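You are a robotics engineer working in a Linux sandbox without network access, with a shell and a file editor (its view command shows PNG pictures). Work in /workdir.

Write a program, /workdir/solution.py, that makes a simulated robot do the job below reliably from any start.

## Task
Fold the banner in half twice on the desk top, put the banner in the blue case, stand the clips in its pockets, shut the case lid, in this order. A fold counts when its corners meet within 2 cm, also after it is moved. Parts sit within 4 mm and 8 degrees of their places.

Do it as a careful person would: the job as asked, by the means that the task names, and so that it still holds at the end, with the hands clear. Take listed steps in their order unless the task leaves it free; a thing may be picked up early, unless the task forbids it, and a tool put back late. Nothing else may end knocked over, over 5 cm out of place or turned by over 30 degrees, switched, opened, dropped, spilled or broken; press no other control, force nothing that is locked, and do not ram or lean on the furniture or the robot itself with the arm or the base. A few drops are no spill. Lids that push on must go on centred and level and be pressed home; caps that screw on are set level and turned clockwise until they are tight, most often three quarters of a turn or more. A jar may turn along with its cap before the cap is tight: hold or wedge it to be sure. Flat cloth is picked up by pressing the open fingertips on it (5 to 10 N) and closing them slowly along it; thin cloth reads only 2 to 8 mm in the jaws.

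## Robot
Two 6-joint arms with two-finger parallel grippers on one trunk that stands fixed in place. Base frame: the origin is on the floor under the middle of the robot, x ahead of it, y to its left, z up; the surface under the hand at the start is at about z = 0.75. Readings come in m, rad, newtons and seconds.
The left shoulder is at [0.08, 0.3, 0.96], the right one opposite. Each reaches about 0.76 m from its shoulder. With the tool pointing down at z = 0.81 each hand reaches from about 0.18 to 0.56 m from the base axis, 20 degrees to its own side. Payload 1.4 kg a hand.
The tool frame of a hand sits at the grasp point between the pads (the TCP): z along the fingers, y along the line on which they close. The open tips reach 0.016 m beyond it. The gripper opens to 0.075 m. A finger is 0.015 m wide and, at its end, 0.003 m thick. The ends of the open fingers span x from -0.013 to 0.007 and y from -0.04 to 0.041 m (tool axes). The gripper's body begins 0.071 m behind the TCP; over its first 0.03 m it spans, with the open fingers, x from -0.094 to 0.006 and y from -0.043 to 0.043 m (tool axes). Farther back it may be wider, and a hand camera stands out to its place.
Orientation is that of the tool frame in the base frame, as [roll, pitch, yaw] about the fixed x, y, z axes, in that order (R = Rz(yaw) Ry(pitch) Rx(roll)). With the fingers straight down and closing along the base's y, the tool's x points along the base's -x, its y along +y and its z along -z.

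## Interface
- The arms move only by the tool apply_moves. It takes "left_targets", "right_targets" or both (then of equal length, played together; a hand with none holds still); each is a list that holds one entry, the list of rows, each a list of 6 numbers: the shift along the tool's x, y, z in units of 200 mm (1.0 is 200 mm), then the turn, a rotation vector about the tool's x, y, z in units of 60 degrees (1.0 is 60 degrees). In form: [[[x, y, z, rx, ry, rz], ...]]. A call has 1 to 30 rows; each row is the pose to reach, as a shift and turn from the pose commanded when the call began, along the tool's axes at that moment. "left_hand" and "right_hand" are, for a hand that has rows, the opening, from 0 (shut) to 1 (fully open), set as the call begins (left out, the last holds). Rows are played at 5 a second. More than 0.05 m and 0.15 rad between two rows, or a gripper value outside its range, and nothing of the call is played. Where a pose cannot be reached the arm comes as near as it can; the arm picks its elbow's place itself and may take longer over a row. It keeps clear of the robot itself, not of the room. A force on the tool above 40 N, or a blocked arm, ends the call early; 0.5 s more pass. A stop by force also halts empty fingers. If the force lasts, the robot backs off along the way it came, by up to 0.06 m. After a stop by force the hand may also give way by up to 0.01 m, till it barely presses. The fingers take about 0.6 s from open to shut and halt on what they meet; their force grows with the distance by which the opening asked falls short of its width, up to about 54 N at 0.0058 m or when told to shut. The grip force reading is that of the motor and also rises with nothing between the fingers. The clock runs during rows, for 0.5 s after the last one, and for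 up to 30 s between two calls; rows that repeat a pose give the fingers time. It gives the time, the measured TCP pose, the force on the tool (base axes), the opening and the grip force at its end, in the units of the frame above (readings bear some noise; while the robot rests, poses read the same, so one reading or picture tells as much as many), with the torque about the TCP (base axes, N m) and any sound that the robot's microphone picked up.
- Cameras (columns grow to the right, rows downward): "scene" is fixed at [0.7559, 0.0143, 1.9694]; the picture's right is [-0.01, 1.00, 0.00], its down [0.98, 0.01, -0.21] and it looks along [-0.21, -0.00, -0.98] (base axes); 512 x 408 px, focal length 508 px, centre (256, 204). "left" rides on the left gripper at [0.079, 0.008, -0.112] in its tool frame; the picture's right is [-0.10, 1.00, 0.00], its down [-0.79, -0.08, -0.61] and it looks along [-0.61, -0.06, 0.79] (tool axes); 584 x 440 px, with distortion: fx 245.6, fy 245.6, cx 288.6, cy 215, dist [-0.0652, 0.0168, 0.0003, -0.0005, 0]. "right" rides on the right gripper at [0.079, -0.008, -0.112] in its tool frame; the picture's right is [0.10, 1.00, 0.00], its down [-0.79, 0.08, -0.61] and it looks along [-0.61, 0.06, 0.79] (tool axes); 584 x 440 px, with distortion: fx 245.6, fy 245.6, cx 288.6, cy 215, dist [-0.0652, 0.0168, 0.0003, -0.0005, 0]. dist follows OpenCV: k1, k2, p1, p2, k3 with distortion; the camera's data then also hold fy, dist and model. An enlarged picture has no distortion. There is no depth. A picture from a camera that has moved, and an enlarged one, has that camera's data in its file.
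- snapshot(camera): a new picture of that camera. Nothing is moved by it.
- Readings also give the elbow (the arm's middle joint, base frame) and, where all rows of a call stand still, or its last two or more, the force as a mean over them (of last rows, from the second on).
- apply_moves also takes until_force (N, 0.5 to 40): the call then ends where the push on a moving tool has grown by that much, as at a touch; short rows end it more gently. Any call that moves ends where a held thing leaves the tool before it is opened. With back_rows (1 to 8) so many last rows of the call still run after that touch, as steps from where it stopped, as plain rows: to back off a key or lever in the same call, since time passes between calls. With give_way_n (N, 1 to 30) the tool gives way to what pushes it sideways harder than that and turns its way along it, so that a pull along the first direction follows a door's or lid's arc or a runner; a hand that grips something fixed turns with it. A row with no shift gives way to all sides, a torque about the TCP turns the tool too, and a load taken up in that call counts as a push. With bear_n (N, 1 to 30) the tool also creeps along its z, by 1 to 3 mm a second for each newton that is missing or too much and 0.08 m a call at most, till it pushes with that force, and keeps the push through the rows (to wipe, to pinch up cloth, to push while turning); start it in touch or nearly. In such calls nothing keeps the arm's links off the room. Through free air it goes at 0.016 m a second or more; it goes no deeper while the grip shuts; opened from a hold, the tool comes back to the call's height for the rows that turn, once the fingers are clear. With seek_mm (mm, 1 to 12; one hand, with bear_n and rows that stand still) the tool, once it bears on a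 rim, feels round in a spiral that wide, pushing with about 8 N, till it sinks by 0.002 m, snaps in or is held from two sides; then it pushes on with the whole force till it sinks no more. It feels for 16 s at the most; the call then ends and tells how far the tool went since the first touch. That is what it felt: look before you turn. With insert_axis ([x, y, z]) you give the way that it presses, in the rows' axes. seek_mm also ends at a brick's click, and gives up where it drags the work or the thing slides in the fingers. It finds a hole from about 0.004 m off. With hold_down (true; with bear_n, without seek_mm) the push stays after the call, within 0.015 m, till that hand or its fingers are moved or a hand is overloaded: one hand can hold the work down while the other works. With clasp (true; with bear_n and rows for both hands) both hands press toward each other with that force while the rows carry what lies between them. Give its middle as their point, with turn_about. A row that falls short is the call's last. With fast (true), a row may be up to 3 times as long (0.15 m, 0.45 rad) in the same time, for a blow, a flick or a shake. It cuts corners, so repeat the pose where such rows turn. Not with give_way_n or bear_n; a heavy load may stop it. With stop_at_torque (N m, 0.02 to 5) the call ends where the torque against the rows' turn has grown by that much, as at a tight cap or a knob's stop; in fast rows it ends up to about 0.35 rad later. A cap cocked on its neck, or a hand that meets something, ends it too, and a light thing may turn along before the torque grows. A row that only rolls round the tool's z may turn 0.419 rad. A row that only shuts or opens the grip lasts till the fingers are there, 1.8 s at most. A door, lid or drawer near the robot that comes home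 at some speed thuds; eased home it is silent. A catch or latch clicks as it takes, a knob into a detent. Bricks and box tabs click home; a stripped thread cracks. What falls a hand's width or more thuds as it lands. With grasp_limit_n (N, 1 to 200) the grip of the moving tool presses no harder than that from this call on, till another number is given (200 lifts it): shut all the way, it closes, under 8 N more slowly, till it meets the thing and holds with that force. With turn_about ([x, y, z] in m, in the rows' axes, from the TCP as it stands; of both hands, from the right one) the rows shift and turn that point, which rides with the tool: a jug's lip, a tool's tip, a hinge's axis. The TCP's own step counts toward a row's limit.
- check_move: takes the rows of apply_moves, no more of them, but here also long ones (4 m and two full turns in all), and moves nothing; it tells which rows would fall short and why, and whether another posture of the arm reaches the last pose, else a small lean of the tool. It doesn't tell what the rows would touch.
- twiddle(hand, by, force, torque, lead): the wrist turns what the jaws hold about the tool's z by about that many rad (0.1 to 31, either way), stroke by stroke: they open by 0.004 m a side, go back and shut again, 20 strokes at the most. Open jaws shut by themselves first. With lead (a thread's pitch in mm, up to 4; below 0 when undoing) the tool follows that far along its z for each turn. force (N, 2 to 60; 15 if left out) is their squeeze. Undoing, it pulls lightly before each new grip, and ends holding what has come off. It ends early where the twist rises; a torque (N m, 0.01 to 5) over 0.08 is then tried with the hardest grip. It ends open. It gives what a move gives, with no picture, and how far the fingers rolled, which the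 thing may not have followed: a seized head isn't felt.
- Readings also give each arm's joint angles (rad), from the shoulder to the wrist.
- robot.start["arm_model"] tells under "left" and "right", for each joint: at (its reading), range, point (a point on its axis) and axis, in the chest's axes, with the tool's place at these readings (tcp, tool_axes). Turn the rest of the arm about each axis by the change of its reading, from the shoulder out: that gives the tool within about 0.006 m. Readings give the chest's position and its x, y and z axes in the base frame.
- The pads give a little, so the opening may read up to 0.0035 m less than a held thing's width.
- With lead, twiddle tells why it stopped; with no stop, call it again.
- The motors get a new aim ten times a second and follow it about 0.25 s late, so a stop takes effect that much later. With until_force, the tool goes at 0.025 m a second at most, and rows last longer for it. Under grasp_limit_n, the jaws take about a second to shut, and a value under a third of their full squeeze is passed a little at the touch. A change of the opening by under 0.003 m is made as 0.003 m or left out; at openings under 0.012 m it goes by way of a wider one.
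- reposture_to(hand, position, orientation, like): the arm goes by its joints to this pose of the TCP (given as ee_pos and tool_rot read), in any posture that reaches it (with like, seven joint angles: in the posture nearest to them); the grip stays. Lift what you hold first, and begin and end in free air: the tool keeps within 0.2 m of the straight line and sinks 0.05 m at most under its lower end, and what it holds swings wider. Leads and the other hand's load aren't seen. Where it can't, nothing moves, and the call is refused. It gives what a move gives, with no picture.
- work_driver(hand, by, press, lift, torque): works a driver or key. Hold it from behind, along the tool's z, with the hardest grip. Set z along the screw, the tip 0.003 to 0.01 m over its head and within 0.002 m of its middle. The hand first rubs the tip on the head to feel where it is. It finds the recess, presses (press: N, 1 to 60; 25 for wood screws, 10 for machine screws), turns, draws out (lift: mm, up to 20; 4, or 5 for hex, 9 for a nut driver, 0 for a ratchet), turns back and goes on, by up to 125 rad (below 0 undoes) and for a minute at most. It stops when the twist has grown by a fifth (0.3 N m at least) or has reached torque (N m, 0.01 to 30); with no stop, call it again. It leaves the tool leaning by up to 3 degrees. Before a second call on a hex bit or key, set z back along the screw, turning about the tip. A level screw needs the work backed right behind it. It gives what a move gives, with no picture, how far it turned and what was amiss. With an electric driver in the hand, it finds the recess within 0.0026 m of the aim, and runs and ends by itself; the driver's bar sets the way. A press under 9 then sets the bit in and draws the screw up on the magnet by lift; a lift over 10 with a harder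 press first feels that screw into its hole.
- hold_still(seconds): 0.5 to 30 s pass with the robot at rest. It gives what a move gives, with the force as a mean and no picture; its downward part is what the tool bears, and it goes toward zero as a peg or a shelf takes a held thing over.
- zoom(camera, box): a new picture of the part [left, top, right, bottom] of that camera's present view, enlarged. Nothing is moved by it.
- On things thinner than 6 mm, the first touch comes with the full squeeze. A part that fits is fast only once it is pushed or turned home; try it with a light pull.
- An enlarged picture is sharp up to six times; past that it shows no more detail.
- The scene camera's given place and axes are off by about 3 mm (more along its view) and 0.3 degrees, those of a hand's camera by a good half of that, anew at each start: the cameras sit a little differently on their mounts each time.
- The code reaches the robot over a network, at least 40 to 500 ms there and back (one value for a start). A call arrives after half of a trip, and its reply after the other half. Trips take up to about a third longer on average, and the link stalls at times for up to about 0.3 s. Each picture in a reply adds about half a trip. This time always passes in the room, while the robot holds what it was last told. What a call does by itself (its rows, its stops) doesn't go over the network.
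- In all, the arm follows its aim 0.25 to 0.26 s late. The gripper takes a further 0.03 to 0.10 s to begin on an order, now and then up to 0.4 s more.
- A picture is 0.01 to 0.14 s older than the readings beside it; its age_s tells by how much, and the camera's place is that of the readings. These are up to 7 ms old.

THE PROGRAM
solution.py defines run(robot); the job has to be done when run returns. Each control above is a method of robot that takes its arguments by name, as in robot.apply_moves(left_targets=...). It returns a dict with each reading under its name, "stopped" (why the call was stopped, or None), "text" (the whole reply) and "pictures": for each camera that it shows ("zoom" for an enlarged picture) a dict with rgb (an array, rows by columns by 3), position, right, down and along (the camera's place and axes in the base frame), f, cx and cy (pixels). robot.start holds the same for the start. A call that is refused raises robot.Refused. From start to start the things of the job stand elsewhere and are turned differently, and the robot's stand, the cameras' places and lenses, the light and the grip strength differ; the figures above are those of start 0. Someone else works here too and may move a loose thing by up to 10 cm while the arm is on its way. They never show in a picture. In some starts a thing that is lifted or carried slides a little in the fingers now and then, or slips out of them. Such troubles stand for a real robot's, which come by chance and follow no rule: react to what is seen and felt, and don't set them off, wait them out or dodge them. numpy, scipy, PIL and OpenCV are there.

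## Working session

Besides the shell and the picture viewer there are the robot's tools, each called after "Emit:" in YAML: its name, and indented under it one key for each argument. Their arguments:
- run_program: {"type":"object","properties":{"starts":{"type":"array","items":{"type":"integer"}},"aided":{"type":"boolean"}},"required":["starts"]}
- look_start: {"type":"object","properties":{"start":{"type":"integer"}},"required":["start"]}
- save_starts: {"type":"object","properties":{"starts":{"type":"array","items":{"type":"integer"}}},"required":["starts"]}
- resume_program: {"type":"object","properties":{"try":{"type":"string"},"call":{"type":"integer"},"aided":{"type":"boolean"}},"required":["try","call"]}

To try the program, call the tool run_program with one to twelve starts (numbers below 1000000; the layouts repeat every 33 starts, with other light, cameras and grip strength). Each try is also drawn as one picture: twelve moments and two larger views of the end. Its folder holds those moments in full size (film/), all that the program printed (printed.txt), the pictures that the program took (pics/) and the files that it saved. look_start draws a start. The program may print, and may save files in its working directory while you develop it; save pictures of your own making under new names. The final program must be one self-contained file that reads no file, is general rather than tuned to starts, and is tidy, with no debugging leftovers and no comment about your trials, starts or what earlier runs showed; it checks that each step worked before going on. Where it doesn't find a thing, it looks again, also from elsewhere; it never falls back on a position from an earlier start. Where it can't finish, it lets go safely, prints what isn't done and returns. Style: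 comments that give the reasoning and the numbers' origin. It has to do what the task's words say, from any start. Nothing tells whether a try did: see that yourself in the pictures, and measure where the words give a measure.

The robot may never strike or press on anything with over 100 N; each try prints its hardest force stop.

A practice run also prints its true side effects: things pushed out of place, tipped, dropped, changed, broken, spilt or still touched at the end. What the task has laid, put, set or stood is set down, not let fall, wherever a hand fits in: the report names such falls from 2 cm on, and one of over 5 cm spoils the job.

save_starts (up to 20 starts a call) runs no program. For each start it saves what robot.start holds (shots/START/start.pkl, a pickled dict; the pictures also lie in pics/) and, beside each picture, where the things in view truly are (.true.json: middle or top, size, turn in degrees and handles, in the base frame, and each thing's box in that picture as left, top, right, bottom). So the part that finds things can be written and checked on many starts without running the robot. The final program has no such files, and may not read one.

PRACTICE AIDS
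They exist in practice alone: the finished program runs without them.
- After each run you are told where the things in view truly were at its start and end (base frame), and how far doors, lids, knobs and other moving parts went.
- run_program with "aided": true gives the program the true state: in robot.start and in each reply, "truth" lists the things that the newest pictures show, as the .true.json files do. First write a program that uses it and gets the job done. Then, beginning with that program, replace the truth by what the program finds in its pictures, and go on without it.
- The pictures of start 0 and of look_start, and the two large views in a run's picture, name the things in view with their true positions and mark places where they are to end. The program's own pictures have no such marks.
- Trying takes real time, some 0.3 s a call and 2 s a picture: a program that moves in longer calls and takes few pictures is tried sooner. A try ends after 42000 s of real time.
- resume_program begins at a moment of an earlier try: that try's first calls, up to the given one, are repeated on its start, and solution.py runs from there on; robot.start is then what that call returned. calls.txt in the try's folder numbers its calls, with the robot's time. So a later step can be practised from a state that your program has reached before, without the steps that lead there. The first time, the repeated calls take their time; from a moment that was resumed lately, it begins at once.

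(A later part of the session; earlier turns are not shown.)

```bash
cd /workdir && cat src/60_fold.py src/65_stow.py dev/e17.py dev/dbg.py dev/mock.py dev/b.sh
```

```text
# ---------------------------------------------------------------------------------------------
# Folding
# ---------------------------------------------------------------------------------------------


def strip_ends(lane):
    """The two ends of the once folded banner in a lane, each as the left and the right hand's tip."""
    return [(lane.corner(0, -SHORT / 2), lane.corner(LONG / 2, -SHORT / 2)), (lane.corner(LONG / 2, SHORT / 2), lane.corner(0, SHORT / 2))]


def folding_stations(grasp, length):
    """Ahead and height: out till the lower half lies on the desk, and back to where the cameras see its corners."""
    half = length / 2
    return grasp.grazing() + [(half - 0.015, grasp.drop - half - 0.005), (0.62 * half + 0.015, 0.55 * half), (length - grasp.drop + 0.05, 0.055)]


class Folder(Spreader):
    """Each fold: take an end by its corners, hang the banner, lay its lower half down, and bring the end back onto it."""

    def plan_fold(self, ends, length, layers, slants, onward):
        """The best pinches at one of these ends and the lane to fold in, or None."""
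        lanes = self.lanes(norm(ends[0][0].place - ends[0][1].place), length / 2, slants)
        best, least, onward = None, np.inf, lru_cache(None)(onward)
        for pinches in sorted((pair for tips in ends for pair in islice(self.pairs(tips, EDGEWISE, layers), 12)), key=pinching_cost):
            grasp = Grasp.of(pinches, length)
            stations = folding_stations(grasp, length)
            lane, cost = self.best_lane(grasp, lanes, [(length - grasp.drop, 0.01), stations[3], stations[0]], onward,
                                        least - pinching_cost(pinches))
            if lane:
                best, least = (pinches, lane), cost + pinching_cost(pinches)
        log('plan', best and ([(mm(p.tip.place), round(np.degrees(p.yaw)), p.tilt) for p in best[0]], mm(best[1].origin), round(best[1].slant, 2)), round(least, 1))
        return best

    def fold(self, ends, length, layers, slants, onward):
        """Fold the banner, which is this long, by one of these ends. Returns the lane in which it then lies, or None."""
        pinches, lane = self.plan_fold(ends, length, layers, slants, onward) or (None, None)
        if pinches is None or not self.pinch(pinches, flat=True):
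            return None
        held, grasp = Lane.behind([p.tip for p in pinches]), Grasp.of(pinches, length)
        width, stations = norm(pinches[0].tip.place - pinches[1].tip.place), folding_stations(grasp, length)
        if not self.hang(grasp, lane):
            return None
        for attempt in range(3):
            if attempt and not self.carry([grasp.poses(lane, 0.1, 0.6 * grasp.drop), grasp.poses(lane, -HANG_BACK, grasp.drop + 0.07)]):
                return None
            if not (self.shake_out(lane) if attempt or layers == 1 else self.carry([self.arms.aim], wait=4)):
                return None
            dbg_hung(self, 'hang')
            if not self.carry([grasp.poses(lane, *station) for station in stations], [0.15] * 4 + [0.12] * 2):
                return None
            corners = self.lower_corners(grasp, lane, stations[-1], width, layers)
            if corners:
                break
        else:
            self.carry([grasp.poses(lane, 0.1, 0.015)])
            return None
        end = Lane.behind(corners)
        turning = yawed(end.slant - held.slant)[:2, :2]
        places = {p.hand: corner.place + turning @ (p.anchor - p.tip.place) for p, corner in zip(pinches, corners)}

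        def over(short, height):
            return both_at({hand: at(place + short * end.ahead, height) for hand, place in places.items()}, grasp.turned(end.slant))

        if not self.carry([over(0.012, 0.028), over(0, 0.005 + 2 * layers * LAYER)], 0.06):
            return None
        self.arms.settle(HANDS, 0.0025, 2)
        dbg_release(self, 'down', end, places)
        self.release({p.hand: -turning @ p.closing for p in pinches})
        dbg_release(self, 'open', end, places)
        return end

    def lower_corners(self, grasp, lane, station, width, layers):
        """The trailing edge's corners as the hands' cameras see them, or None if one is tucked under or isn't found."""
        for shift in (0, -0.025, 0.025):
            if shift and not self.carry([grasp.poses(lane, station[0] + shift, station[1])], 0.1):
                return None
            views = [self.eyes.banner_near(hand, lane.point(0, SIDE[hand] * width / 2), layers * LAYER) for hand in HANDS]
            edge = lane
            for within in (0.07, 0.025):
                corners = [view.corner(edge.corner(0, side * width / 2), within) for view, side in zip(views, (1, -1))]
                if None in corners:
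                    break
                edge = Lane.behind(corners)
            for hand, corner in zip(HANDS, corners): dbg_corner(lane.corner(0, SIDE[hand] * width / 2), corner, hand)
            if None not in corners:
                whole = abs(norm(corners[0].place - corners[1].place) - width) < 0.018
                return corners if whole and max(corner.missing for corner in corners) < 0.01 else None
        return None

    def ease_of_second_fold(self, lane):
        return pinching_cost(self.best_pair(strip_ends(lane), EDGEWISE, 2))

    def fold_by_middle(self, view, corners):
        """Lift the banner by the middles of its long sides, so that its halves hang together, and lay these down."""
        tips = []
        for corner, way in zip(corners, (-1, 1)):
            side = view.line[(corner.index + way * np.arange(300)) % len(view.line)]
            place = side[np.argmax(np.linalg.norm(side - corner.place, axis=1) >= LONG / 2)]
            tips.append(Tip.side(place, way * across(unit(place - corner.place))))
        pinches = self.best_pair([tips], GATHER)
        if pinches is None or not self.pinch(pinches):
            return None
        grasp = Grasp.of(pinches, (LONG - GATHER[2]) / 2)
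        stations = grasp.grazing() + [(grasp.drop, 0.03), (grasp.drop + 0.02, 0.008)]
        lane, cost = self.best_lane(grasp, self.lanes(SHORT, LONG / 2, np.arange(-0.3, 0.61, 0.15)), [stations[-1], stations[0]], self.ease_of_second_fold)
        log('lane', mm(lane.origin), round(lane.slant, 2), 'cost', round(cost, 1))
        if not (self.hang(grasp, lane) and self.shake_out(lane)):
            return None
        dbg_hung(self, 'hang')
        if not self.carry([grasp.poses(lane, *station) for station in stations], 0.13):
            return None
        dbg_release(self, 'down', lane, None)
        self.release(dict.fromkeys(HANDS, 1.5 * lane.ahead), 0.04)
        dbg_release(self, 'open', lane, None)
        return lane

    def rectangle(self, view, lane, depth, width):
        """The lane of a rectangle of about this size that the outline shows, and its corners by their (ahead, left) signs."""
        tips = {(ahead, side): view.tip_toward((2 * ahead - 1) * lane.ahead + side * lane.left) for ahead in (0, 1) for side in (1, -1)}
        edge = Lane.behind([tips[0, 1], tips[0, -1]])
        corners = {(ahead, side): view.corner(Tip(tip.place, edge.corner(ahead * depth, side * width / 2).edges), 0.03)
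                   for (ahead, side), tip in tips.items()}
        log('rectangle', round(edge.slant, 2), [c and (mm(edge.local(c.place - edge.origin)), mm(c.missing)) for c in corners.values()])
        return edge, corners

    def fold_once(self, view, corners):
        """Short side onto short side. Returns the strip's ends if the corners meet, else None."""
        if self.by_middle:
            lane = self.fold_by_middle(view, corners)
        else:
            lane = self.fold([corners], LONG, 1, np.arange(-0.3, 0.61, 0.15), self.ease_of_second_fold)
        self.let_go()
        if lane is None:
            return None
        lane, corners = self.rectangle(self.look(), lane, LONG / 2, SHORT)
        if not dbg_fold(self, 1, lane): return None
        ends = [(corners[0, -1], corners[1, -1]), (corners[1, 1], corners[0, 1])]
        return [tips for tips in ends if None not in tips]

    def packet_pinch(self, tip):
        """The right hand's best pinch at the middle of the packet's side, with the packet to the fingers' left, or None."""
        return next((p for p in self.pinch_choices("right", tip, SCOOP, 4) if p.closing @ across(heading(p.yaw)) > 0), None)

    def fold_again(self, ends):
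        """One end of the strip onto the other. Returns the packet's lane if the corners meet, else None."""
        def onward(lane):
            pinch = self.packet_pinch(Tip.side(lane.point(SHORT / 4, -LONG / 4), lane.left))
            return pinching_cost(pinch and [pinch])

        lane = self.fold(ends, SHORT, 2, np.arange(-1.5, 1.51, 0.25), onward)
        self.let_go()
        if lane is None:
            return None
        view = self.look()
        lane, corners = self.rectangle(view, lane, SHORT / 2, LONG / 2)
        if not dbg_fold(self, 2, lane): return None
        return view, lane
# ---------------------------------------------------------------------------------------------
# Putting the banner in the case
# ---------------------------------------------------------------------------------------------

BAY_X = (DIVIDER_X[1] + CASE_INSIDE) / 2  # the middle of the banner's part of the case


class Stower(Folder):
    """Takes the packet by the middle of a short side, all layers together, and draws it into the case."""

    def stow(self, view, lane):
        self.locate_case()
        arms, case = self.arms, self.case
        box = cv2.boxPoints(cv2.minAreaRect(view.line.astype(np.float32))).astype(float)
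        box = box[np.argsort(box @ lane.left)]
        side, length = box[:2].mean(0), norm(box[2:].mean(0) - box[:2].mean(0))
        inward = unit(box[2:].mean(0) - side)
        side = view.line[np.argmin(np.abs((view.line - side) @ across(inward)) + 0.1 * (view.line - side) @ inward)]
        length = (box[2:].mean(0) - side) @ inward
        pinch = self.packet_pinch(Tip.side(side, inward))
        log('STOW', mm(side), mm(length), round(bearing(inward) - np.pi / 2, 2), pinch and pinch.tilt)
        if pinch is None or not self.pinch([pinch]):
            return False
        dbg_hung(self, 'lifted')
        behind = length - (pinch.anchor - side) @ inward
        rest = length / 2 - behind

        def station(y, height, lean=0.2):
            axes = yawed(case.yaw) @ turn([lean, 0, 0]) @ tool(0, 0.25)
            return fingertips_at("right", case.point([BAY_X, y, height]), axes)

        if self.variant:
            lifted = fingertips_at("right", at(pinch.anchor + 0.04 * inward, behind + 0.05), arms.aim["right"][1])
            path = [lifted, station(0.19, behind + 0.08, 0), station(0.115, behind + 0.06, 0),
                    station(0.105, behind + 0.01, 0), station(0.06, behind - 0.03), station(rest + 0.02, 0.05)]
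        else:
            start = case.local(at(pinch.anchor, 0))[1]
            path = [station(max(start - 0.04, 0.19), 0.08), station(0.14, 0.095), station(0.08, 0.09), station(0.02, 0.065), station(rest - 0.01, 0.055)]
        for part in (path[:3], path[3:]):
            if arms.go("right", *part, speed=0.1, wait=1) or not self.holds("right"):
                return False
            dbg_hung(self, 'over'); self.eyes.from_hand("right")
        arms.go("right", station(rest, CASE_FLOOR + 0.012), speed=0.05)
        dbg_release(self, 'down', Lane([0, 0], 0), None)
        self.release({"right": -0.8 * across(heading(case.yaw))})
        dbg_release(self, 'open', Lane([0, 0], 0), None)
        self.park()
        return self.stowed()

    def stowed(self):
        """Whether the banner lies within the walls and clear of the pockets."""
        eyes = self.eyes
        self.locate_case()
        low, high = self.case.place - 0.2, self.case.place + [0.2, 0.3]
        view = BannerView(eyes.desk(low, high), low, high, 0.015)
        dbg_view(view, self)
        if not view.found:
            return False
        local = self.case.local(np.column_stack([view.line, np.zeros(len(view.line))]))
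        log('STOWED x', mm([local[:, 0].min(), local[:, 0].max()]), 'y', mm([local[:, 1].min(), local[:, 1].max()]))
        dbg_fold(self, 3, Lane([0, 0], 0))
        return local[:, 0].min() > DIVIDER_X[0] - 0.003 and np.abs(local[:, :2]).max() < CASE_HALF
VAR={0:(0,0),1:(1,1),2:(0,1),3:(1,0),4:(0,0),5:(1,1),6:(1,0),10:(0,1),13:(0,1),16:(1,0),22:(0,0),24:(1,1)}
def main(robot):
    CAP[0]=380
    n=which(robot); a,e=begin(robot)
    clips,cloth=ClipHands(a,e),Stower(a,e)
    cloth.by_middle,cloth.variant=VAR.get(n,(n%2,n//2%2))
    for attempt in range(3):
        flat=cloth.spread(7,clips.clear_lane)
        if not flat: break
        checkpoint('flat',a,e)
        ends=cloth.fold_once(*flat)
        packet=ends and cloth.fold_again(ends)
        if packet:
            log('STOW RESULT',cloth.stow(*packet)); break
        if a.state['time']>290: break
    cloth.let_go()
import time as _time, pickle as _pickle
_T0=_time.time()
_A=[None]
def log(*x):
    t=_A[0].state['time'] if _A[0] else 0
    with open('log.txt','a') as f: print(f"[{t}|{_time.time()-_T0:.0f}]",*x,file=f)
def thing(r,name): return [t for t in r.get('truth',[]) if t['name']==name]
def show(a,tag,hands=HANDS):
    _A[0]=a
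    for h in hands:
        p,R=a.pose(h)
        log(tag,h[0],p.round(3),'err',np.round((p-a.aim[h][0])*1000).astype(int),np.round(np.degrees(turn_between(a.aim[h][1],R))).astype(int),'F',a.state[h+'_force'],'gap',a.gap(h),(a.state['stopped'] or '')[:90])
def mm(v): return str(np.round(np.asarray(v)*1000).astype(int).tolist()).replace(' ','')
def corners(r):
    t=thing(r,'banner')
    return np.array(t[0]['own_corners']) if t else None
def ban(r,tag=''):
    t=thing(r,'banner')
    if t:
        C=np.array(t[0]['own_corners'])
        log('  ban',tag,mm(C-[0,0,.75]),t[0].get('lies_open'),mm(t[0]['top_z']-.75),mm([norm(C[i]-C[(i+1)%4]) for i in range(4)])); return C
def hung(s,tag):
    s.eyes.robot.snapshot(camera='scene'); C=corners(s.eyes.robot.last)
    if C is not None: log('  ',tag,'corners-left',mm((C-s.arms.pose('left')[0])/10))
def proj0(c,p):
    d=np.array(p)-c['position']; z=d@c['along']
    return np.array([c['cx']+c['f']*(d@c['right'])/z,c['cy']+c['f']*(d@c['down'])/z])
def zoom_at(robot,c,p,half):
    u=proj0(c,p); r=half*c['f']/((np.array(p)-c['position'])@c['along'])
    box=[max(0,int(u[0]-r)),max(0,int(u[1]-r)),min(512,int(u[0]+r)),min(408,int(u[1]+r))]
    return robot.zoom(camera='scene',box=box)
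def lean(hand,p,yaw=None,tmin=0.0,room=0.2):
    o=outward(hand,p)
    for t in np.arange(tmin,1.5,0.05):
        R=tool(o if yaw is None else yaw,t,o)
        if joint_room(hand,np.array(p),R)>room: return np.array(p),R
    log('unreachable',hand,p); return np.array(p),tool(o if yaw is None else yaw,0.6,o)
import re as _re
CAP=[400]
class TimeUp(BaseException): pass
class Spy:
    "keeps the truth of the last picture"
    def __init__(s,r): s.r=r; s.start=r.start; s.last=r.start; s.Refused=r.Refused; s.n=0; s.t=0; s.ex=''
< truncated lines 279-314 >
...a.robot.n,A=A,E=E,ov=ov,case=vars(e.case),first=vars(e.first_case),extra=extra,t=a.robot.t),open(f'ck_{tag}.pkl','wb'))
    log('checkpoint',tag,a.robot.n)
def restore(robot):
    import base64
    cks=[_pickle.loads(base64.b64decode(v)) for v in CK.values()]
    c=min(cks,key=lambda c:abs(c['t']-robot.start['time'])); log('restored',c['n'],c['t'],robot.start['time'])
    def mk(cls,d): o=cls.__new__(cls); vars(o).update(d); return o
    a=mk(Arms,c['A']); a.robot=robot; e=mk(Eyes,c['E']); e.robot,e.arms=robot,a
    e.overview=mk(Camera,c['ov']); e.overview.rgb=np.zeros(c['ov']['rgb'],np.uint8); e.case=mk(Case,c['case']); e.first_case=mk(Case,c['first'])
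    robot.n=c['n']; _A[0]=a; robot.extra=c['extra']
    return a,e
def begin(robot):
    if CK and robot.start.get('time',1)>0: return restore(robot)
    a=Arms(robot); _A[0]=a; e=Eyes(robot,a)
    a.follow({k:[(a.aim[k][0]+[0,0,0.04],a.aim[k][1]),PARKED[k]] for k in HANDS},speed=0.4)
    Crew(a,e).locate_case(); calibrate(e); checkpoint('cal',a,e)
    return a,e
def start_no():
    import os,re
    return os.getcwd()
def which(robot):
    "layout number from the truth"
    b=thing(robot.start,'banner')[0]['own_corners'][0]
    return min(LAYOUTS,key=lambda k:norm(np.array(LAYOUTS[k])-b))
def tclips(robot): log('  true',[(t['centre'],t['yaw'],t['tilt']) for t in robot.last.get('truth',[]) if 'clip' in t['name'] or t['name']=='blue case'])
LAYOUTS={0: [0.41, 0.13, 0.774], 1: [0.371, 0.095, 0.752], 2: [0.264, 0.204, 0.766], 3: [0.355, 0.111, 0.76], 4: [0.384, 0.037, 0.776], 5: [0.43, -0.028, 0.779], 6: [0.461, 0.215, 0.751], 7: [0.455, 0.172, 0.764], 8: [0.339, 0.218, 0.768], 9: [0.455, 0.103, 0.768], 10: [0.451, 0.269, 0.766], 11: [0.374, 0.198, 0.764], 12: [0.416, 0.285, 0.763], 13: [0.463, 0.358, 0.768], 14: [0.434, 0.213, 0.751], 15: [0.409, 0.361, 0.765], 16: [0.43, -0.039, 0.76], 17: [0.359, 0.042, 0.765], 18: [0.434, 0.183, 0.754], 19: [0.412, 0.157, 0.77], 20: [0.351, 0.272, 0.754], 21: [0.394, 0.184, 0.766], 22: [0.449, 0.252, 0.764], 23: [0.359, 0.181, 0.765], 24: [0.354, 0.311, 0.776], 25: [0.341, 0.253, 0.765], 26: [0.44, 0.336, 0.768], 27: [0.438, 0.376, 0.759], 28: [0.355, 0.179, 0.762], 29: [0.404, -0.034, 0.76], 30: [0.4, 0.203, 0.773], 31: [0.424, 0.162, 0.751], 32: [0.388, 0.235, 0.758]}
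def dbg_view(v,s): save_view(v); ban(s.eyes.robot.last)
def dbg_hung(s,tag): hung(s,tag)
_V={}
def dbg_near(v,hand): _V[hand]=v
def dbg_corner(ex,c,hand):
    v=_V[hand]
    log('  corner',hand[0],'exp',mm(ex.place),'got',c and (mm(c.place-ex.place),mm(c.missing)))
    im=np.ascontiguousarray(v.camera.sample(v.camera.rgb,v.chart.points)[...,::-1])
    px=lambda p:tuple(int(round(x)) for x in ((p-v.chart.low)/v.chart.cell)[::-1])
    if v.found:
        for p in v.line[v.seen][::3]: cv2.circle(im,px(p),0,(0,255,0),-1)
    cv2.circle(im,px(ex.place),2,(255,255,0),-1)
    if c: cv2.circle(im,px(c.place),2,(0,0,255),-1)
    _N[0]+=1; cv2.imwrite(f'corner{_N[0]:02d}.jpg',im)
def dbg_pinch(s,ps,tag):
    a=s.arms
    for p in ps:
        q,R=a.pose(p.hand); t=fingertips((q,R))-fingertips(p.pose(0))
        p.note=(getattr(p,'note','') if tag!='press' else '')+f" {tag} {1000*t[:2]@p.closing:.0f},{1000*t[:2]@across(p.closing):.0f},{1000*t[2]:.0f}"
        if tag=='up': log('pinch',p.hand[0],mm(p.tip.place),f'ang {np.degrees(p.tip.angle):.0f} yaw {np.degrees(p.yaw):.0f} tilt {p.tilt:.1f} askew {np.degrees(np.arccos(min(1,p.closing@p.tip.inward))):.0f}',p.note,'gap',a.gap(p.hand))
        if tag=='up': s.eyes.robot.snapshot(camera=p.hand)
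def inlane(C,lane): return mm([[*lane.local(c[:2]-lane.origin),c[2]-.75] for c in C])
def dbg_release(s,tag,lane,places):
    a=s.arms
    for h in HANDS:
        if stride(a.aim[h],PARKED[h])>.01: s.eyes.robot.snapshot(camera=h)
    C=corners(s.eyes.robot.last)
    if tag=='down': log('  tips',[(inlane([fingertips(a.pose(h))],lane),places and mm(lane.local(fingertips(a.pose(h))[:2]-places[h])),round(np.degrees(yaw_of(a.pose(h)[1])-lane.slant)),round(float(np.arccos(-a.pose(h)[1][2,2])),2)) for h in HANDS])
    if C is not None: log('  ',tag,inlane(C,lane))
def dbg_fold(s,n,lane):
    C=corners(s.eyes.robot.last)
    if C is None: return True
    if n==1:
        i=np.argsort(C[:,:2]@lane.left); e=[]
        for k in (i[2:],i[:2]):
            k=k[np.argsort(C[k,2])]; e.append(C[k[1]]-C[k[0]])
        worst=max(map(norm,e)); log('FOLD1 true',mm(worst),'top-bottom l,r',[mm([*lane.local(x[:2]),x[2]]) for x in e],inlane(C,lane))
    else:
        worst=max(norm(p-q) for p in C for q in C); log('FOLD%d true'%n,mm(worst),inlane(C,lane))
    checkpoint(f'fold{n}',s.arms,s.eyes,(lane.origin,lane.slant))
    return worst<(.045 if n==1 else .06)
def dbg_pocket(s,pocket):
    T=s.eyes.robot.last.get('truth',[]); c=[t for t in T if t['name']=='blue case']
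    cl=[t for t in T if 'clip' in t['name']]
    if cl:
        q=s.arms.pose('right')[0]; t=min(cl,key=lambda t:norm(np.array(t['centre'])-q))
        o=np.array(c[0]['centre'][:2]) if c else s.case.place
        log('    true',mm(np.array(t['centre'])-[o[0]+POCKET_X,o[1]+pocket,.769]),t['yaw'],t['tilt'],c and (c[0]['centre'][:2],c[0]['yaw']),'F',s.arms.state['right_force'])
def dbg_steps(s,pocket,steps):
    if not getattr(s,'stepwise',False): yield steps; return
    for part in (steps[:2],steps[2:3],steps[3:4],steps[4:]):
        yield part
        if part[-1] is not steps[-1]: s.eyes.robot.snapshot(camera='right'); dbg_pocket(s,pocket)
def dbg_lid(s,tag,shift):
    s.eyes.robot.snapshot(camera='right'); a=s.arms
    log('lid',tag,'shift',mm(shift),'err',mm(a.pose('right')[0]-a.aim['right'][0]),'gap',a.gap('right'),a.state['right_force'],[(t['name'],t.get('now'),t.get('centre')) for t in s.eyes.robot.last.get('truth',[]) if t['name'] in('case lid','blue case')])
"""kinematic mock: python3 dev/mock.py START  (runs solution.py)"""
import sys,os,pickle,json,time
os.environ["OMP_NUM_THREADS"]=os.environ["OPENBLAS_NUM_THREADS"]="1"
os.makedirs('/tmp/mock',exist_ok=True)
exec(open('/workdir/solution.py').read())
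np.set_printoptions(precision=3,suppress=True,linewidth=200)
class Mock:
    class Refused(Exception): pass
    def __init__(s,n,clipsonly=False):
        s.start=pickle.load(open(f'/workdir/shots/{n}/start.pkl','rb'))
        T=json.load(open(f'/workdir/shots/{n}/pics/000_scene.true.json'))['things']; s.start['truth']=T
        l=[x for x in T if x['name']=='case lid'][0]; s.case=Case(l['pivot'][0]-.131,l['pivot'][1],0)
        s.clips=[[np.array([*x['centre'][:2],.75]),yawed(np.radians(x['yaw']))] for x in T if 'clip' in x['name']]
        s.cmd={h:(np.array(s.start[h+'_ee_pos']),Rotation.from_euler('xyz',s.start[h+'_tool_rot']).as_matrix()) for h in HANDS}
        s.q={h:joints_for(h,*s.cmd[h])[0] for h in HANDS}; s.gap={h:.075 for h in HANDS}; s.held={}; s.t=0
        s.cam={}
        for h in HANDS:
            p=s.start['pictures'][h]; o,R=s.cmd[h]; s.cam[h]=(R.T@(np.array(p['position'])-o),[R.T@np.array(p[k]) for k in('right','down','along')])
        s.o=s.case.place+[-.175,0]; s.stage=0; s.minclear=1
        s.polys=[[(.12,.47),(.18,.48),(.25,.53),(.33,.5),(.33,.38),(.2,.4),(.17,.45)],[(.12,.24),(.17,.3),(.15,.5),(.07,.5),(.06,.32)],
                 [(.26,.2),(.26,.68),(.03,.53),(.08,.44),(.03,.36)],[(.04,.19),(.3,.22),(.3,.56),(.04,.59)],[(.04,.19),(.34,.19),(.34,.59),(.04,.59)],[(.04,.19),(.19,.19),(.19,.59),(.04,.59)],[(.04,.19),(.19,.19),(.19,.39),(.04,.39)],[(.13,-.1),(.28,-.1),(.28,.1),(.13,.1)]]
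    def lp(s,P): return np.array([s.lane.point(*p) for p in P])
    def stripes(s):
        return {3:[[(.026,-.15),(.034,-.15),(.034,.15),(.026,.15)]],4:[[(.026,-.15),(.034,-.15),(.034,.15),(.026,.15)]],5:[[(0,.074),(.15,.074),(.15,.066),(0,.066)]]}.get(s.stage,[])
    def poly(s):
        if s.stage==0: return np.array(s.polys[0])+s.o
        if s.stage==1: p=pose_for('left',s.q['left'])[0][:2]; return p+[(0,-.42),(.06,-.3),(.04,-.12),(-.04,-.12),(-.06,-.3)]
        if s.stage==2: return s.lp([(.24,-.25),(.24,.25),(0,.07),(.05,0),(0,-.07)])
        if s.stage==3: return s.lp([(0,-.15),(.3,-.15),(.3,.15),(0,.15)])
        if s.stage==4: return s.lp([(0,-.15),(.2,-.15),(.2,.15),(0,.15)])
        if s.stage==5: return s.lp([(0,-.1),(.15,-.1),(.15,.1),(0,.1)])
        return np.array([(.131,-.1),(.281,-.1),(.281,.1),(.131,.1)])+s.o
    def state(s):
        r=dict(time=round(s.t,1),stopped=None,text='',pictures={})
        for h in HANDS:
            p,R=pose_for(h,s.q[h]); r.update({h+'_ee_pos':p.tolist(),h+'_tool_rot':Rotation.from_matrix(R).as_euler('xyz').tolist(),h+'_finger_gap':s.gap[h],h+'_force':[0,0,0],h+'_elbow':arm_spheres(h,(p,R))[0][0].tolist()})
        return r
    def reposture_to(s,hand,position,orientation):
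        s.cmd[hand]=(np.array(position),Rotation.from_euler('xyz',orientation).as_matrix()); s.q[hand]=joints_for(hand,*s.cmd[hand])[0]; s.t+=1; return s.state()
    def hold_still(s,seconds): s.t+=seconds; return s.state()
    def apply_moves(s,**k):
        n=0
        for h in HANDS:
            p,R=pose_for(h,s.q[h])
            if h+'_hand' in k and k[h+'_hand']*.075>0.001 and h not in s.held: s.gap[h]=k[h+'_hand']*.075
            if h+'_hand' in k:
                assert h+'_targets' in k
                g=k[h+'_hand']*.075
                if g==0 and s.gap[h]>0.001 and h not in s.held:
                    near=[c for c in s.clips if norm(c[0]+[0,0,.025]-p)<.03]
                    if near: c=near[0]; s.held[h]=(c,R.T@(c[0]-p),R.T@c[1]); s.gap[h]=.024
                    elif p[2]<.79: s.held[h]='cloth'; s.gap[h]=.002; s.stage+= s.stage in(0,5)
                    elif norm(p-s.case.on_lid(.27))<.02: s.held[h]='lid'; s.gap[h]=.06
                    else: s.gap[h]=0
                elif g>0:
                    s.held.pop(h,None)
                    s.gap[h]=g
            if h+'_targets' in k:
                rows=np.array(k[h+'_targets'][0]); assert 1<=len(rows)<=30 and n in(0,len(rows)); n=len(rows); o,A=s.cmd[h]; last=(o,A)
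                for r in rows:
                    pose=(o+A@r[:3]*.2,A@turn(r[3:]*np.pi/3))
                    if stride(last,pose)>(.15 if k.get('fast') else .05): raise s.Refused('row too long')
                    last=pose; q=joints_for(h,*pose)[0]; s.q[h]=np.clip(s.q[h],q-JOINT_DRAG/.8,q+JOINT_DRAG/.8); now=pose_for(h,s.q[h])
                    if s.held.get(h)=='lid': v=s.case.local(now[0])-HINGE; s.case.lid=np.arctan2(v[2],-v[0]); s.case.lid*=s.case.lid>.15
                    c=s.case.clearance(h,now,False)
                    if c<0.01 and s.held.get(h)!='lid' and s.case.lid>1: log('MOCK near lid',h,round(c,3),now[0].round(3))
                    low=arm_spheres(h,now); z=(low[0][:,2]-low[1])[[5,6,7,8,9,14,15]].min()
                    if z<.757: log('MOCK low',h,round(z,3))
                    bb=np.linalg.norm(np.maximum(np.abs(low[0]-[0,0,.45])-[.163,.44,.4],0),axis=1)-low[1]
                    if bb.min()<0.005: log('MOCK beam',h,round(bb.min(),3),bb.argmin())
                s.cmd[h]=last
                if isinstance(s.held.get(h),tuple): c,dp,dR=s.held[h]; p,R=pose_for(h,s.q[h]); c[0],c[1]=p+R@dp,R@dR; c[0][2]=max(c[0][2],.754 if norm(p[:2]-s.case.place)<.16 else .75)
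        a,b=(arm_spheres(h,pose_for(h,s.q[h])) for h in HANDS); d=(np.linalg.norm(a[0][:,None]-b[0],axis=-1)-a[1][:,None]-b[1]).min()
        if d<0.01: log('MOCK arms near',round(d,3))
        s.t+=.2*n+.7; return s.state()
    def render(s,pic,shape):
        pic=dict(pic,rgb=np.zeros(shape+(3,),np.uint8)); c=Camera(pic)
        px=np.stack(np.meshgrid(np.arange(shape[1]),np.arange(shape[0])),-1).reshape(-1,2); rays=c.rays(px)
        rgb=np.tile([150.,135,110],(len(px),1)); depth=np.full(len(px),np.inf)
        cs=s.case.solid()
        if s.stage>=6: k=np.flatnonzero((cs.paints==1)&(abs(cs.halves[:,1]-POCKET_HALF[1])<1e-4)); cs.middles[k,2]-=.0075
        parts=[(cs,[(150,150,160),(50,95,190)])]+[(CLIP.placed(*k),[0,(210,110,45)]) for k in s.clips]
        parts.append((Solid.of([([-.28,-.025,-.002],[-.258,.025,.002],1)],.01).placed(s.case.point(HINGE),turn([0,s.case.lid,0])),[0,(210,110,45)]))
        for so,col in parts:
            P=c.pixels(so.edges()[0]); m=((px>P.min(0)-9)&(px<P.max(0)+9)).all(1); i=np.flatnonzero(m)
            if len(i)==0: continue
            pa,d=so.trace(c.position,rays[i]); hit=d<depth[i]
            for v in (0,1): rgb[i[hit&(pa==v)]]=col[v]
            depth[i[hit]]=d[hit]
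        m=np.zeros(shape,np.uint8); P=s.poly(); P=np.vstack([np.linspace(a,b,9) for a,b in zip(P,np.roll(P,-1,0))]); cv2.fillPoly(m,[(c.pixels([at(p,.003) for p in P])*8).round().astype(np.int32)],1,shift=3)
        rgb[(m.ravel()>0)&((depth==np.inf)|(s.stage>=6))]=(85,50,140)
        for P in s.stripes():
            m=np.zeros(shape,np.uint8); P=s.lp(P); P=np.vstack([np.linspace(a,b,9) for a,b in zip(P,np.roll(P,-1,0))]); cv2.fillPoly(m,[(c.pixels([at(p,.003) for p in P])*8).round().astype(np.int32)],1,shift=3)
            rgb[(m.ravel()>0)&(depth==np.inf)]=(170,160,190)
        pic['rgb']=cv2.GaussianBlur(rgb.reshape(shape+(3,)),(0,0),.7).astype(np.uint8); return pic
    def reply(s,k,pic):
        s.t+=.2; P=s.poly()
        return dict(time=round(s.t,1),pictures={k:pic},stopped=None,text='',truth=[dict(name='banner',own_corners=[at(p,0).round(3).tolist() for p in (P[[0,0,3,3]] if s.stage==4 else P[[0]*4] if s.stage>=5 else P[:4])],lies_open=0,top_z=0)]+[dict(name='clip',centre=c[0].round(4).tolist(),yaw=round(np.degrees(bearing(c[1][:,0]))),tilt=0) for c in s.clips])
    def snapshot(s,camera):
        pic=dict(s.start['pictures'][camera])
        if camera!='scene':
            p,R=pose_for(camera,s.q[camera]); o,ax=s.cam[camera]; pic.update(position=p+R@o,right=R@ax[0],down=R@ax[1],along=R@ax[2])
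        return s.reply(camera,s.render(pic,pic['rgb'].shape[:2]))
    def zoom(s,camera,box):
        p=dict(s.start['pictures']['scene']); k=min(512/(box[2]-box[0]),408/(box[3]-box[1]))
        p['f']*=k; p['cx']=(p['cx']-box[0])*k; p['cy']=(p['cy']-box[1])*k
        if 'fy' in p: p['fy']*=k
        return s.reply('zoom',s.render(p,(int(k*(box[3]-box[1])),int(k*(box[2]-box[0])))))
_sp=ClothHands.span; ClothHands.span=lambda s:min(_sp(s),0.452 if s.arms.robot.r.stage<2 else 0.255)
_lf=ClothHands.lane_for
def lf(s,*a):
    M.lane=_lf(s,*a); M.stage+=1; log('MOCK stage',M.stage,'lane',mm(M.lane.origin-M.o),round(M.lane.slant,2)); return M.lane
ClothHands.lane_for=lf
n=int(sys.argv[1]); os.makedirs(f'/tmp/mock/{n}',exist_ok=True); os.chdir(f'/tmp/mock/{n}'); os.system('rm -f log.txt view*')
M=Mock(n); M.stage=int(sys.argv[2]) if len(sys.argv)>2 else 0
cv2.setNumThreads(1)
if os.environ.get('CLOTH'): ClipHands.stand_clips=ClipHands.clear_lane=LidHand.shut_lid=lambda s:None
run(M); print(open('log.txt').read() if os.path.exists('log.txt') else '')
#!/bin/bash
cd /workdir; cat src/*.py dev/dbg.py dev/$1.py > solution.py; python3 -m py_compile solution.py && echo built
```

```bash
cd /workdir && cat src/20_pictures.py src/30_bannerview.py src/40_eyes.py
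```

```text
# ---------------------------------------------------------------------------------------------
# Pictures
# ---------------------------------------------------------------------------------------------


class Camera:
    """A picture together with the place that it was taken from."""

    def __init__(self, picture):
        self.rgb = np.asarray(picture["rgb"])
        self.position = np.array(picture["position"], float)
        self.axes = np.array([picture["right"], picture["down"], picture["along"]], float).T
        self.focal = np.array([picture["f"], picture.get("fy", picture["f"])], float)
        # The given centre counts from the picture's corner, the pixel indices from a pixel's middle.
        self.centre = np.array([picture["cx"], picture["cy"]], float) - 0.5
        self.lens = np.array(picture.get("dist", np.zeros(5)), float)

    def moved(self, change, pivot):
        """This camera shifted by change[:3] and turned about the pivot by change[3:]."""
        camera, spin = copy(self), turn(change[3:])
        camera.position, camera.axes = pivot + spin @ (self.position - pivot) + change[:3], spin @ self.axes
        return camera

    def pixels(self, points):
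        local = (np.asarray(points) - self.position) @ self.axes
        depth = np.maximum(local[..., 2], 1e-3)
        x, y = np.clip(local[..., 0] / depth, -3, 3), np.clip(local[..., 1] / depth, -3, 3)
        k1, k2, p1, p2, k3 = self.lens
        r2 = x * x + y * y
        radial = 1 + r2 * (k1 + r2 * (k2 + r2 * k3))
        bent = np.stack([x * radial + 2 * p1 * x * y + p2 * (r2 + 2 * x * x),
                         y * radial + p1 * (r2 + 2 * y * y) + 2 * p2 * x * y], -1)
        return bent * self.focal + self.centre

    def rays(self, pixels):
        flat = ((np.asarray(pixels, float) - self.centre) / self.focal).reshape(-1, 1, 2)
        straight = cv2.undistortPoints(flat, np.eye(3), self.lens).reshape(-1, 2)
        return np.column_stack([straight, np.ones(len(straight))]) @ self.axes.T

    def on_plane(self, pixels, height):
        rays = self.rays(pixels)
        reach = (DESK_Z + height - self.position[2]) / np.minimum(rays[:, 2], -1e-3)
        return (self.position + rays * reach[:, None])[:, :2]

    def sample(self, image, points, outside=0):
        """The values of an image of this camera where the points (an array of rows and columns) show."""
        where = self.pixels(points).astype(np.float32)
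        return cv2.remap(image, where[..., 0], where[..., 1], cv2.INTER_LINEAR, borderValue=(outside,) * 4)


def tints(rgb):
    """Logarithmic red-to-green and blue-to-green ratios, which shadows leave alone, and the brightness."""
    logs = np.log(cv2.GaussianBlur(rgb.astype(np.float32), (0, 0), 0.6) + 6)
    return logs[..., 0] - logs[..., 1], logs[..., 2] - logs[..., 1], logs.mean(-1)


def purpleness(rgb):
    """About 0.55 on the banner's ground, 0.15 on its print and near 0 on desk, robot, case and clips."""
    red, blue, _ = tints(rgb)
    return np.where(blue > -0.05, 0.55 * blue + 0.83 * red, np.minimum(0.55 * blue + 0.83 * red, 0)).astype(np.float32)


def blueness(rgb):
    """1 on the case, about a half on the banner and 0 on the desk, grey things and clips."""
    red, blue, _ = tints(rgb)
    return np.clip((blue - red - 0.1) / 0.7, 0, 1)


def orangeness(rgb):
    """1 on the clips and 0 on the desk, whose red tints were measured as over 0.4 and under 0.19; 0 on the banner."""
    red, blue, _ = tints(rgb)
    return np.clip((red - 0.14) / 0.3, 0, 1) * np.clip((0.05 - blue) / 0.25, 0, 1)


def disc(radius):
    return cv2.getStructuringElement(cv2.MORPH_ELLIPSE, (2 * radius + 1, 2 * radius + 1))


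def covered(rgb):
    """The pixels of banner and clips, and those next to them."""
    return cv2.dilate(((purpleness(rgb) > 0.3) | (orangeness(rgb) > 0.5)).astype(np.uint8), disc(3)) > 0


def fill_hull(mask, pixels):
    cv2.fillConvexPoly(mask, cv2.convexHull(np.clip(pixels, -4000, 4000).round().astype(np.int32)), 1)


def box_corners(low, high):
    return np.array(list(product(*zip(low, high))))


class Chart:
    """A level rectangle over the desk as a grid of cells: rows run along x, columns along y."""

    def __init__(self, low, high, height=0.0, cell=0.001):
        self.low, self.cell = np.array(low, float), cell
        x, y = (np.arange(low[k], high[k], cell) for k in (0, 1))
        self.points = np.stack([*np.meshgrid(x, y, indexing="ij"), np.full((len(x), len(y)), DESK_Z + height)], -1)

    def read(self, image, places):
        """An image's values at places on the desk."""
        cells = (np.asarray(places) - self.low) / self.cell
        return ndimage.map_coordinates(image, np.moveaxis(cells, -1, 0), order=1)

    def outline(self, mask):
        """The longest outline in a mask, counterclockwise on the desk."""
        contours, _ = cv2.findContours(mask.astype(np.uint8), cv2.RETR_EXTERNAL, cv2.CHAIN_APPROX_NONE)
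        line = self.low + max(contours, key=len)[:, 0, ::-1] * self.cell
        return line if cv2.contourArea(line.astype(np.float32), True) > 0 else line[::-1]
# ---------------------------------------------------------------------------------------------
# Seeing the banner
# ---------------------------------------------------------------------------------------------

# Measured on the flat banner: its sides, and the middle of the pale stripe inside each short side.
LONG, SHORT, STRIPE = 0.40, 0.30, 0.03


class Tip:
    """A pointed place of the banner's outline, with the two edges that leave it."""

    def __init__(self, place, edges, index=0):
        self.place, self.edges, self.index = place, edges, index
        self.inward = unit(edges[0] + edges[1])
        self.angle = float(np.arccos(np.clip(edges[0] @ edges[1], -1, 1)))
        self.missing = 0.0  # how much of the point is cut off, as where it is tucked under

    @classmethod
    def square(cls, place, inward):
        return cls(place, [heading(bearing(inward) + side * np.pi / 4) for side in (-1, 1)])

    @classmethod
    def side(cls, place, inward):
        """A place on a straight edge."""
        tip = cls(place, [-across(inward), across(inward)])
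        tip.inward = inward
        return tip


class BannerView:
    """The banner's outline on the desk and the tips of that outline, from one picture."""

    def __init__(self, camera, low, high, height=0.002):
        self.camera = camera
        self.chart = chart = Chart(low, high, height)
        self.tint = camera.sample(np.where(camera.hidden, 0, purpleness(camera.rgb)), chart.points)
        self.hidden = cv2.dilate(camera.sample(camera.hidden.astype(np.uint8), chart.points, 1), disc(4))
        self.hidden[[0, 1, -2, -1]] = self.hidden[:, [0, 1, -2, -1]] = 1
        ground = cv2.morphologyEx((self.tint > 0.3).astype(np.uint8), cv2.MORPH_OPEN, disc(1))
        # The print is too pale to tell from the floor by itself, but it is never far from the ground colour.
        mask = ground | (cv2.morphologyEx(ground, cv2.MORPH_CLOSE, disc(11)) & (self.tint > 0.06))
        labels, count = ndimage.label(ndimage.binary_fill_holes(cv2.morphologyEx(mask, cv2.MORPH_CLOSE, disc(2))))
        sizes = np.bincount(labels.ravel(), minlength=2)[1:]
        self.mask = labels == 1 + sizes.argmax()
        self.area = sizes.max() * chart.cell**2
        self.found = self.area > 4e-4
        self.tips, self.line = [], np.zeros((0, 2))
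        if self.found:
            self.middle = chart.points[self.mask][:, :2].mean(0)
            self.line = self._even(chart.outline(self.mask))
            self.seen = chart.read(self.hidden, self.line) == 0
            self.tips = self._find_tips()

    @staticmethod
    def _even(line):
        """The outline smoothed and with one point for each millimetre."""
        line = ndimage.gaussian_filter1d(line, 1.5, axis=0, mode="wrap")
        line = np.vstack([line, line[:1]])
        run = np.append(0, np.cumsum(np.linalg.norm(np.diff(line, axis=0), axis=1)))
        steps = np.arange(0, run[-1], 0.001)
        return np.column_stack([np.interp(steps, run, line[:, k]) for k in (0, 1)])

    def stretch(self, first, last):
        """The outline from one index to another, counterclockwise."""
        return self.line[np.arange(first, first + (last - first) % len(self.line) + 1) % len(self.line)]

    def _find_tips(self):
        line = self.line
        ahead, behind = np.roll(line, -18, 0) - line, np.roll(line, 18, 0) - line
        opening = (np.arctan2(behind[:, 1], behind[:, 0]) - np.arctan2(ahead[:, 1], ahead[:, 0])) % (2 * np.pi)
        sharpest = (opening == ndimage.minimum_filter1d(opening, 31, mode="wrap")) & (opening < np.radians(140))
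        return [self._tip_at(index) for index in np.flatnonzero(sharpest & self.seen)]

    def _tip_at(self, index):
        sides = [self.line[(index + sign * np.arange(5, 26)) % len(self.line)] for sign in (1, -1)]
        edges = [unit(side[10:].mean(0) - side[:10].mean(0)) for side in sides]
        tip = Tip(self.line[index], edges, index)
        if tip.angle > np.radians(150):
            tip.inward = across(unit(edges[0] - edges[1]))
        return tip

    def tip_toward(self, direction):
        """The place of the outline that sticks out farthest in a direction."""
        index = int(np.argmax(self.line @ direction))
        return min([tip for tip in self.tips if norm(tip.place - self.line[index]) < 0.012] or [self._tip_at(index)],
                   key=lambda tip: tip.angle)

    def corner(self, expected, within):
        """The square corner that lies turned like the expected one and near it, or None.

        It is where the two edges meet, which blur and a curled point disturb less than the outline's very end.
        """
        if not self.found:
            return None
        near = self.seen & (np.linalg.norm(self.line - expected.place, axis=1) < within + 0.03)
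        index = int(np.argmin(np.where(near, self.line @ expected.inward, np.inf)))
        place = np.zeros(2)
        for sign, along, inward in ((1, *expected.edges), (-1, *expected.edges[::-1])):
            run = (index + sign * np.arange(10, 50)) % len(self.line)
            points = self.line[run[self.seen[run]]]
            if len(points) < 12 or (points[-1] - points[0]) @ along < 0.0007 * len(points):
                return None
            place += inward * np.median(points @ inward)
        corner = Tip(place, expected.edges, index)
        corner.missing = max(0.0, (self.line[index] - place) @ expected.inward)
        return corner if near[index] and norm(place - expected.place) < within else None

    def printed(self, corners):
        """The share of the banner within a convex figure that is pale print."""
        figure = np.zeros(self.mask.shape, np.uint8)
        fill_hull(figure, ((np.array(corners) - self.chart.low) / self.chart.cell)[:, ::-1])
        inside = (figure & cv2.erode(self.mask.astype(np.uint8), disc(4))) > 0
        return ((self.tint < 0.35) & inside).sum() / max(inside.sum(), 1)

    def striped_edge(self, start, end):
        """The two ends of the uppermost layer's short side, told by its stripe, or None if that doesn't show.

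        The side is expected to run from start to end with the banner on its left.
        """
        along, length = unit(end - start), norm(end - start)
        runs, depths = np.arange(-0.04, length + 0.04, 0.001), np.arange(-0.015, 0.08, 0.001)
        tint = self.chart.read(self.tint, start + runs[:, None, None] * along + depths[:, None] * across(along))
        # The stripe is 8 mm wide and has the ground colour on both sides.
        ridge = np.minimum(tint[:, :-18], tint[:, 18:]) - tint[:, 9:-9]
        ridge, depths = ndimage.gaussian_filter1d(np.clip(ridge, -0.1, 0.4), 2.0, axis=1), depths[9:-9]
        # The path through it that gathers most while it wanders little.
        total, before = np.zeros(ridge.shape), np.zeros(ridge.shape, int)
        for row in range(len(runs)):
            ways = np.array([np.roll(total[row - 1], 1) - 0.1, total[row - 1], np.roll(total[row - 1], -1) - 0.1])
            ways[0, 0] = ways[2, -1] = -np.inf
            before[row], total[row] = ways.argmax(0) - 1, np.maximum(ways.max(0), 0) + ridge[row] - 0.1
        last, column = np.unravel_index(total.argmax(), total.shape)
        path = []
        for row in range(last, -1, -1):
            if total[row, column] <= 0:
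                break
            path.append(start + runs[row] * along + (depths[column] - STRIPE) * across(along))
            column += before[row, column]
        return (path[-1], path[0]) if len(path) > 600 * length else None
# ---------------------------------------------------------------------------------------------
# Looking
# ---------------------------------------------------------------------------------------------

# Drawn back and aside, the hands hide least of the desk from the scene camera.
PARKED = {hand: (np.array([0.16, 0.5 * SIDE[hand], 1.0]), tool(0.9 * SIDE[hand])) for hand in HANDS}


class Eyes:
    """Takes pictures with the cameras' true places, and keeps track of the case."""

    def __init__(self, robot, arms):
        self.robot, self.arms = robot, arms
        self.overview = Camera(robot.start["pictures"]["scene"])
        self.scene_error = np.zeros(6)
        self.mount_error = {hand: np.zeros(6) for hand in HANDS}
        self.case = self.first_case = None

    def scene(self, points=None):
        """A picture of the scene camera, enlarged to just hold the given points."""
        if points is None:
            camera = Camera(self.robot.snapshot(camera="scene")["pictures"]["scene"])
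        else:
            pixels, size = self.overview.pixels(points), np.array(self.overview.rgb.shape[1::-1])
            low = np.clip(np.floor(pixels.min(0)) - 3, 0, size - 20)
            high = np.clip(np.ceil(pixels.max(0)) + 4, low + 20, size)
            camera = Camera(self.robot.zoom(camera="scene", box=[int(v) for v in (*low, *high)])["pictures"]["zoom"])
        camera = camera.moved(self.scene_error, self.overview.position)
        camera.hidden = self._behind_arms(camera, HANDS)
        return camera

    def from_hand(self, hand):
        arms = self.arms
        camera = Camera(self.robot.snapshot(camera=hand)["pictures"][hand])
        (read_at, read_axes), (point, axes) = arms.reading(hand), arms.pose(hand)
        camera = camera.moved(np.append(point - read_at, turn_between(read_axes, axes)), read_at)
        camera = camera.moved((self.mount_error[hand].reshape(2, 3) @ axes.T).ravel(), point)
        # The outline of fingers and gripper, traced in a picture and taken back into the tool's axes.
        mask = np.zeros(camera.rgb.shape[:2], np.uint8)
        finger = np.array([[0.007, 0, 0.017], [0.007, 0.004, 0.017], [-0.005, 0.016, -0.015], [-0.028, 0.06, -0.038],
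                           [-0.045, 0.05, -0.055], [-0.045, 0, -0.04]]) + [0, arms.gap(hand) / 2, 0]
        body = np.array([[x, y, z] for x, z in ((-0.03, -0.038), (-0.06, -0.13)) for y in (-0.075, 0.075)])
        for part in (finger, finger * [1, -1, 1], body):
            fill_hull(mask, camera.pixels(point + part @ axes.T))
        camera.hidden = cv2.dilate(mask, disc(3)) > 0
        return camera

    def _behind_arms(self, camera, hands):
        """The pixels that the arms may hide, from generous boxes round their links."""
        mask = np.zeros(camera.rgb.shape[:2], np.uint8)
        cube = box_corners([-1] * 3, [1] * 3)
        for hand in hands:
            point, axes = self.arms.pose(hand)
            links = [np.append(ARM_ROOT[hand], SHOULDER_Z), np.array(self.arms.state[hand + "_elbow"]),
                     point - axes @ (WRIST_TO_TCP + [0, 0, WRIST_LINK]), point - axes @ (WRIST_TO_TCP - [0, 0, 0.05])]
            for start, end, girth in zip(links, links[1:], (0.04, 0.04, 0.05)):
                fill_hull(mask, camera.pixels(np.vstack([start + girth * cube, end + girth * cube])))
            half = self.arms.gap(hand) / 2
            fingers = np.vstack([box_corners([-0.013, -half - 0.004, 0], [0.007, half + 0.004, TIP]),
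                                 box_corners([-0.085, -0.06, -0.11], [0.006, 0.06, -0.06])])
            for part in (fingers, box_corners([0, -0.03, -0.16], [0.105, 0.03, -0.09])):
                fill_hull(mask, camera.pixels(point + part @ axes.T))
        return mask > 0

    def find_case(self, camera):
        """Look for the open case all over the desk, and fit it in an enlarged picture. Returns whether it was found."""
        colour = blueness(camera.rgb)
        chart = Chart([0.1, -0.9], [0.8, 0.5], FRAME_TOP, 0.005)
        seen = camera.sample(np.where(camera.hidden, 0, colour - 0.5).astype(np.float32), chart.points)
        # From above it is a blue square with a grey frame round four pockets, and bare desk before and beside it.
        offsets = np.stack(np.meshgrid(*[np.arange(-0.22, 0.221, 0.005)] * 2, indexing="ij"), -1)
        yaws, scores = np.radians(np.arange(-36, 37, 6)), []
        for yaw in yaws:
            x, y = np.moveaxis(offsets @ yawed(yaw)[:2, :2], -1, 0)
            out = np.maximum(abs(x), abs(y)) - CASE_HALF
            pocket = (abs(x - POCKET_X) < POCKET_HALF[0]) & (np.abs(y[..., None] - POCKET_YS).min(-1) < POCKET_HALF[1])
            pattern = np.select([(out > 0.02) & (out < 0.05) & (x < 0), out > 0, pocket, x < DIVIDER_X[0]], [-1, 0, 2, -2], 1)
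            scores.append(cv2.filter2D(seen, -1, pattern.astype(np.float32), borderType=cv2.BORDER_CONSTANT))
        score, yaw = np.max(scores, 0), yaws[np.argmax(scores, 0)]
        peaks = np.argwhere(score == ndimage.maximum_filter(score, 9))
        peaks = sorted(map(tuple, peaks), key=lambda peak: -score[peak])[:6]
        # Other blue things look much the same at this coarse scale; the edges tell them apart.
        fits = [self._fit_case(camera, Case(*chart.points[peak][:2], yaw[peak]), (8, 5, 3)) for peak in peaks]
        if not self.check_case(max(fits, key=lambda fit: fit[1])[0]):
            return False
        self.first_case = self.first_case or self.case
        return True

    def check_case(self, *guesses):
        """Fit the case, which is light and may have been pushed, in an enlarged picture. Returns whether it fits."""
        camera = self.scene(guesses[0].point(box_corners([-0.18, -0.17, 0], [0.2, 0.17, 0.1])))
        camera.hidden |= covered(camera.rgb)
        case, match = max((self._fit_case(camera, guess, (12, 6, 3)) for guess in guesses), key=lambda fit: fit[1])
        log('case', mm(case.place), np.degrees([case.yaw, case.lid]).round(1), round(match, 2))
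        if match > 0.5:
            self.case = case
        return match > 0.5

    @staticmethod
    def _fit_case(camera, guess, reaches):
        numbers, _, match = fit_edges(lambda v: (Case(*v).solid(), camera), [*guess.place, guess.yaw, guess.lid],
                                      [0.03, 0.03, 0.2, 0.05], blueness(camera.rgb), reaches, camera.hidden)
        return Case(*numbers), match

    def register(self, camera, pivot, spread, reaches):
        """How a camera has to be shifted and turned to see the case where it stands."""
        solid = self.case.solid()
        return fit_edges(lambda change: (solid, camera.moved(change, pivot)), np.zeros(6), spread,
                         blueness(camera.rgb), reaches, camera.hidden)

    def case_from(self, hand, camera):
        """The case's origin and axes as they are to a hand, from its picture; None if the case isn't made out."""
        point, camera = self.arms.pose(hand)[0], copy(camera)
        camera.hidden = camera.hidden | covered(camera.rgb)
        change, _, match = self.register(camera, point, [0.006] * 3 + [0.02] * 3, (14, 8, 4, 3))
        log('  case from hand', mm(change[:3]), np.degrees(change[3:]).round(1), round(match, 2))
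        # The hand truly is elsewhere by that change, so to the hand the case seems off the other way.
        back = turn(-change[3:])
        origin = point + back @ (at(self.case.place, 0) - point - change[:3])
        return (origin, back @ yawed(self.case.yaw)) if match > 0.45 else None

    def desk(self, low, high):
        """An enlarged picture of a part of the desk, in which the lid with its purple label and orange tab is masked."""
        camera = self.scene(box_corners(at(low, 0), at(high, 0.03)))
        mask = camera.hidden.astype(np.uint8)
        for length, half in ((LID_LENGTH, CASE_HALF), (TAB_END + 0.015, TAB_HALF + 0.015)):
            corners = product((0, length), (-half, half), (-0.005, 0.005))
            fill_hull(mask, camera.pixels([self.case.on_lid(*corner) for corner in corners]))
        camera.hidden = mask > 0
        return camera

    def banner(self, camera=None):
        """The banner as it lies on the desk to the left of the case."""
        low, high = self.first_case.place + [-0.21, 0.1], self.first_case.place + [0.36, 0.84]
        return BannerView(camera or self.desk(low, high), low, high)

    def banner_near(self, hand, place, height):
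        """The banner round a place, as that hand's camera shows it."""
        view = BannerView(self.from_hand(hand), place - 0.13, place + 0.13, height)
        dbg_near(view, hand)
        return view

    def clips(self, camera=None):
        """The clips on the desk to the left of the case."""
        low, high = self.first_case.place + [-0.2, 0.14], self.first_case.place + [0.42, 0.95]
        camera = camera or self.desk(low, high)
        clips = [fit_clip(camera, place, mask) for place, mask in orange_patches(camera) if ((low < place) & (place < high)).all()]
        log('clips', [(mm(c.place), round(np.degrees(c.yaw)), round(c.match, 2)) for c in clips])
        return [clip for clip in clips if clip.match > 0.25]

    def clips_at_case(self):
        """The clips in the case and before it."""
        camera = self.desk(*np.sort(self.case.point([[-0.18, -0.16, 0], [0.1, 0.16, 0]])[:, :2], 0))
        clips = [fit_clip(camera, place, mask, CASE_FLOOR) for place, mask in orange_patches(camera)]
        log('clips at case', [(mm(self.case.local(at(c.place, 0))[:2] - [POCKET_X, 0]), round(np.degrees(c.yaw)), round(c.match, 2)) for c in clips])
        return [clip for clip in clips if abs(self.case.local(at(clip.place, 0))[1]) < 0.14]
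```

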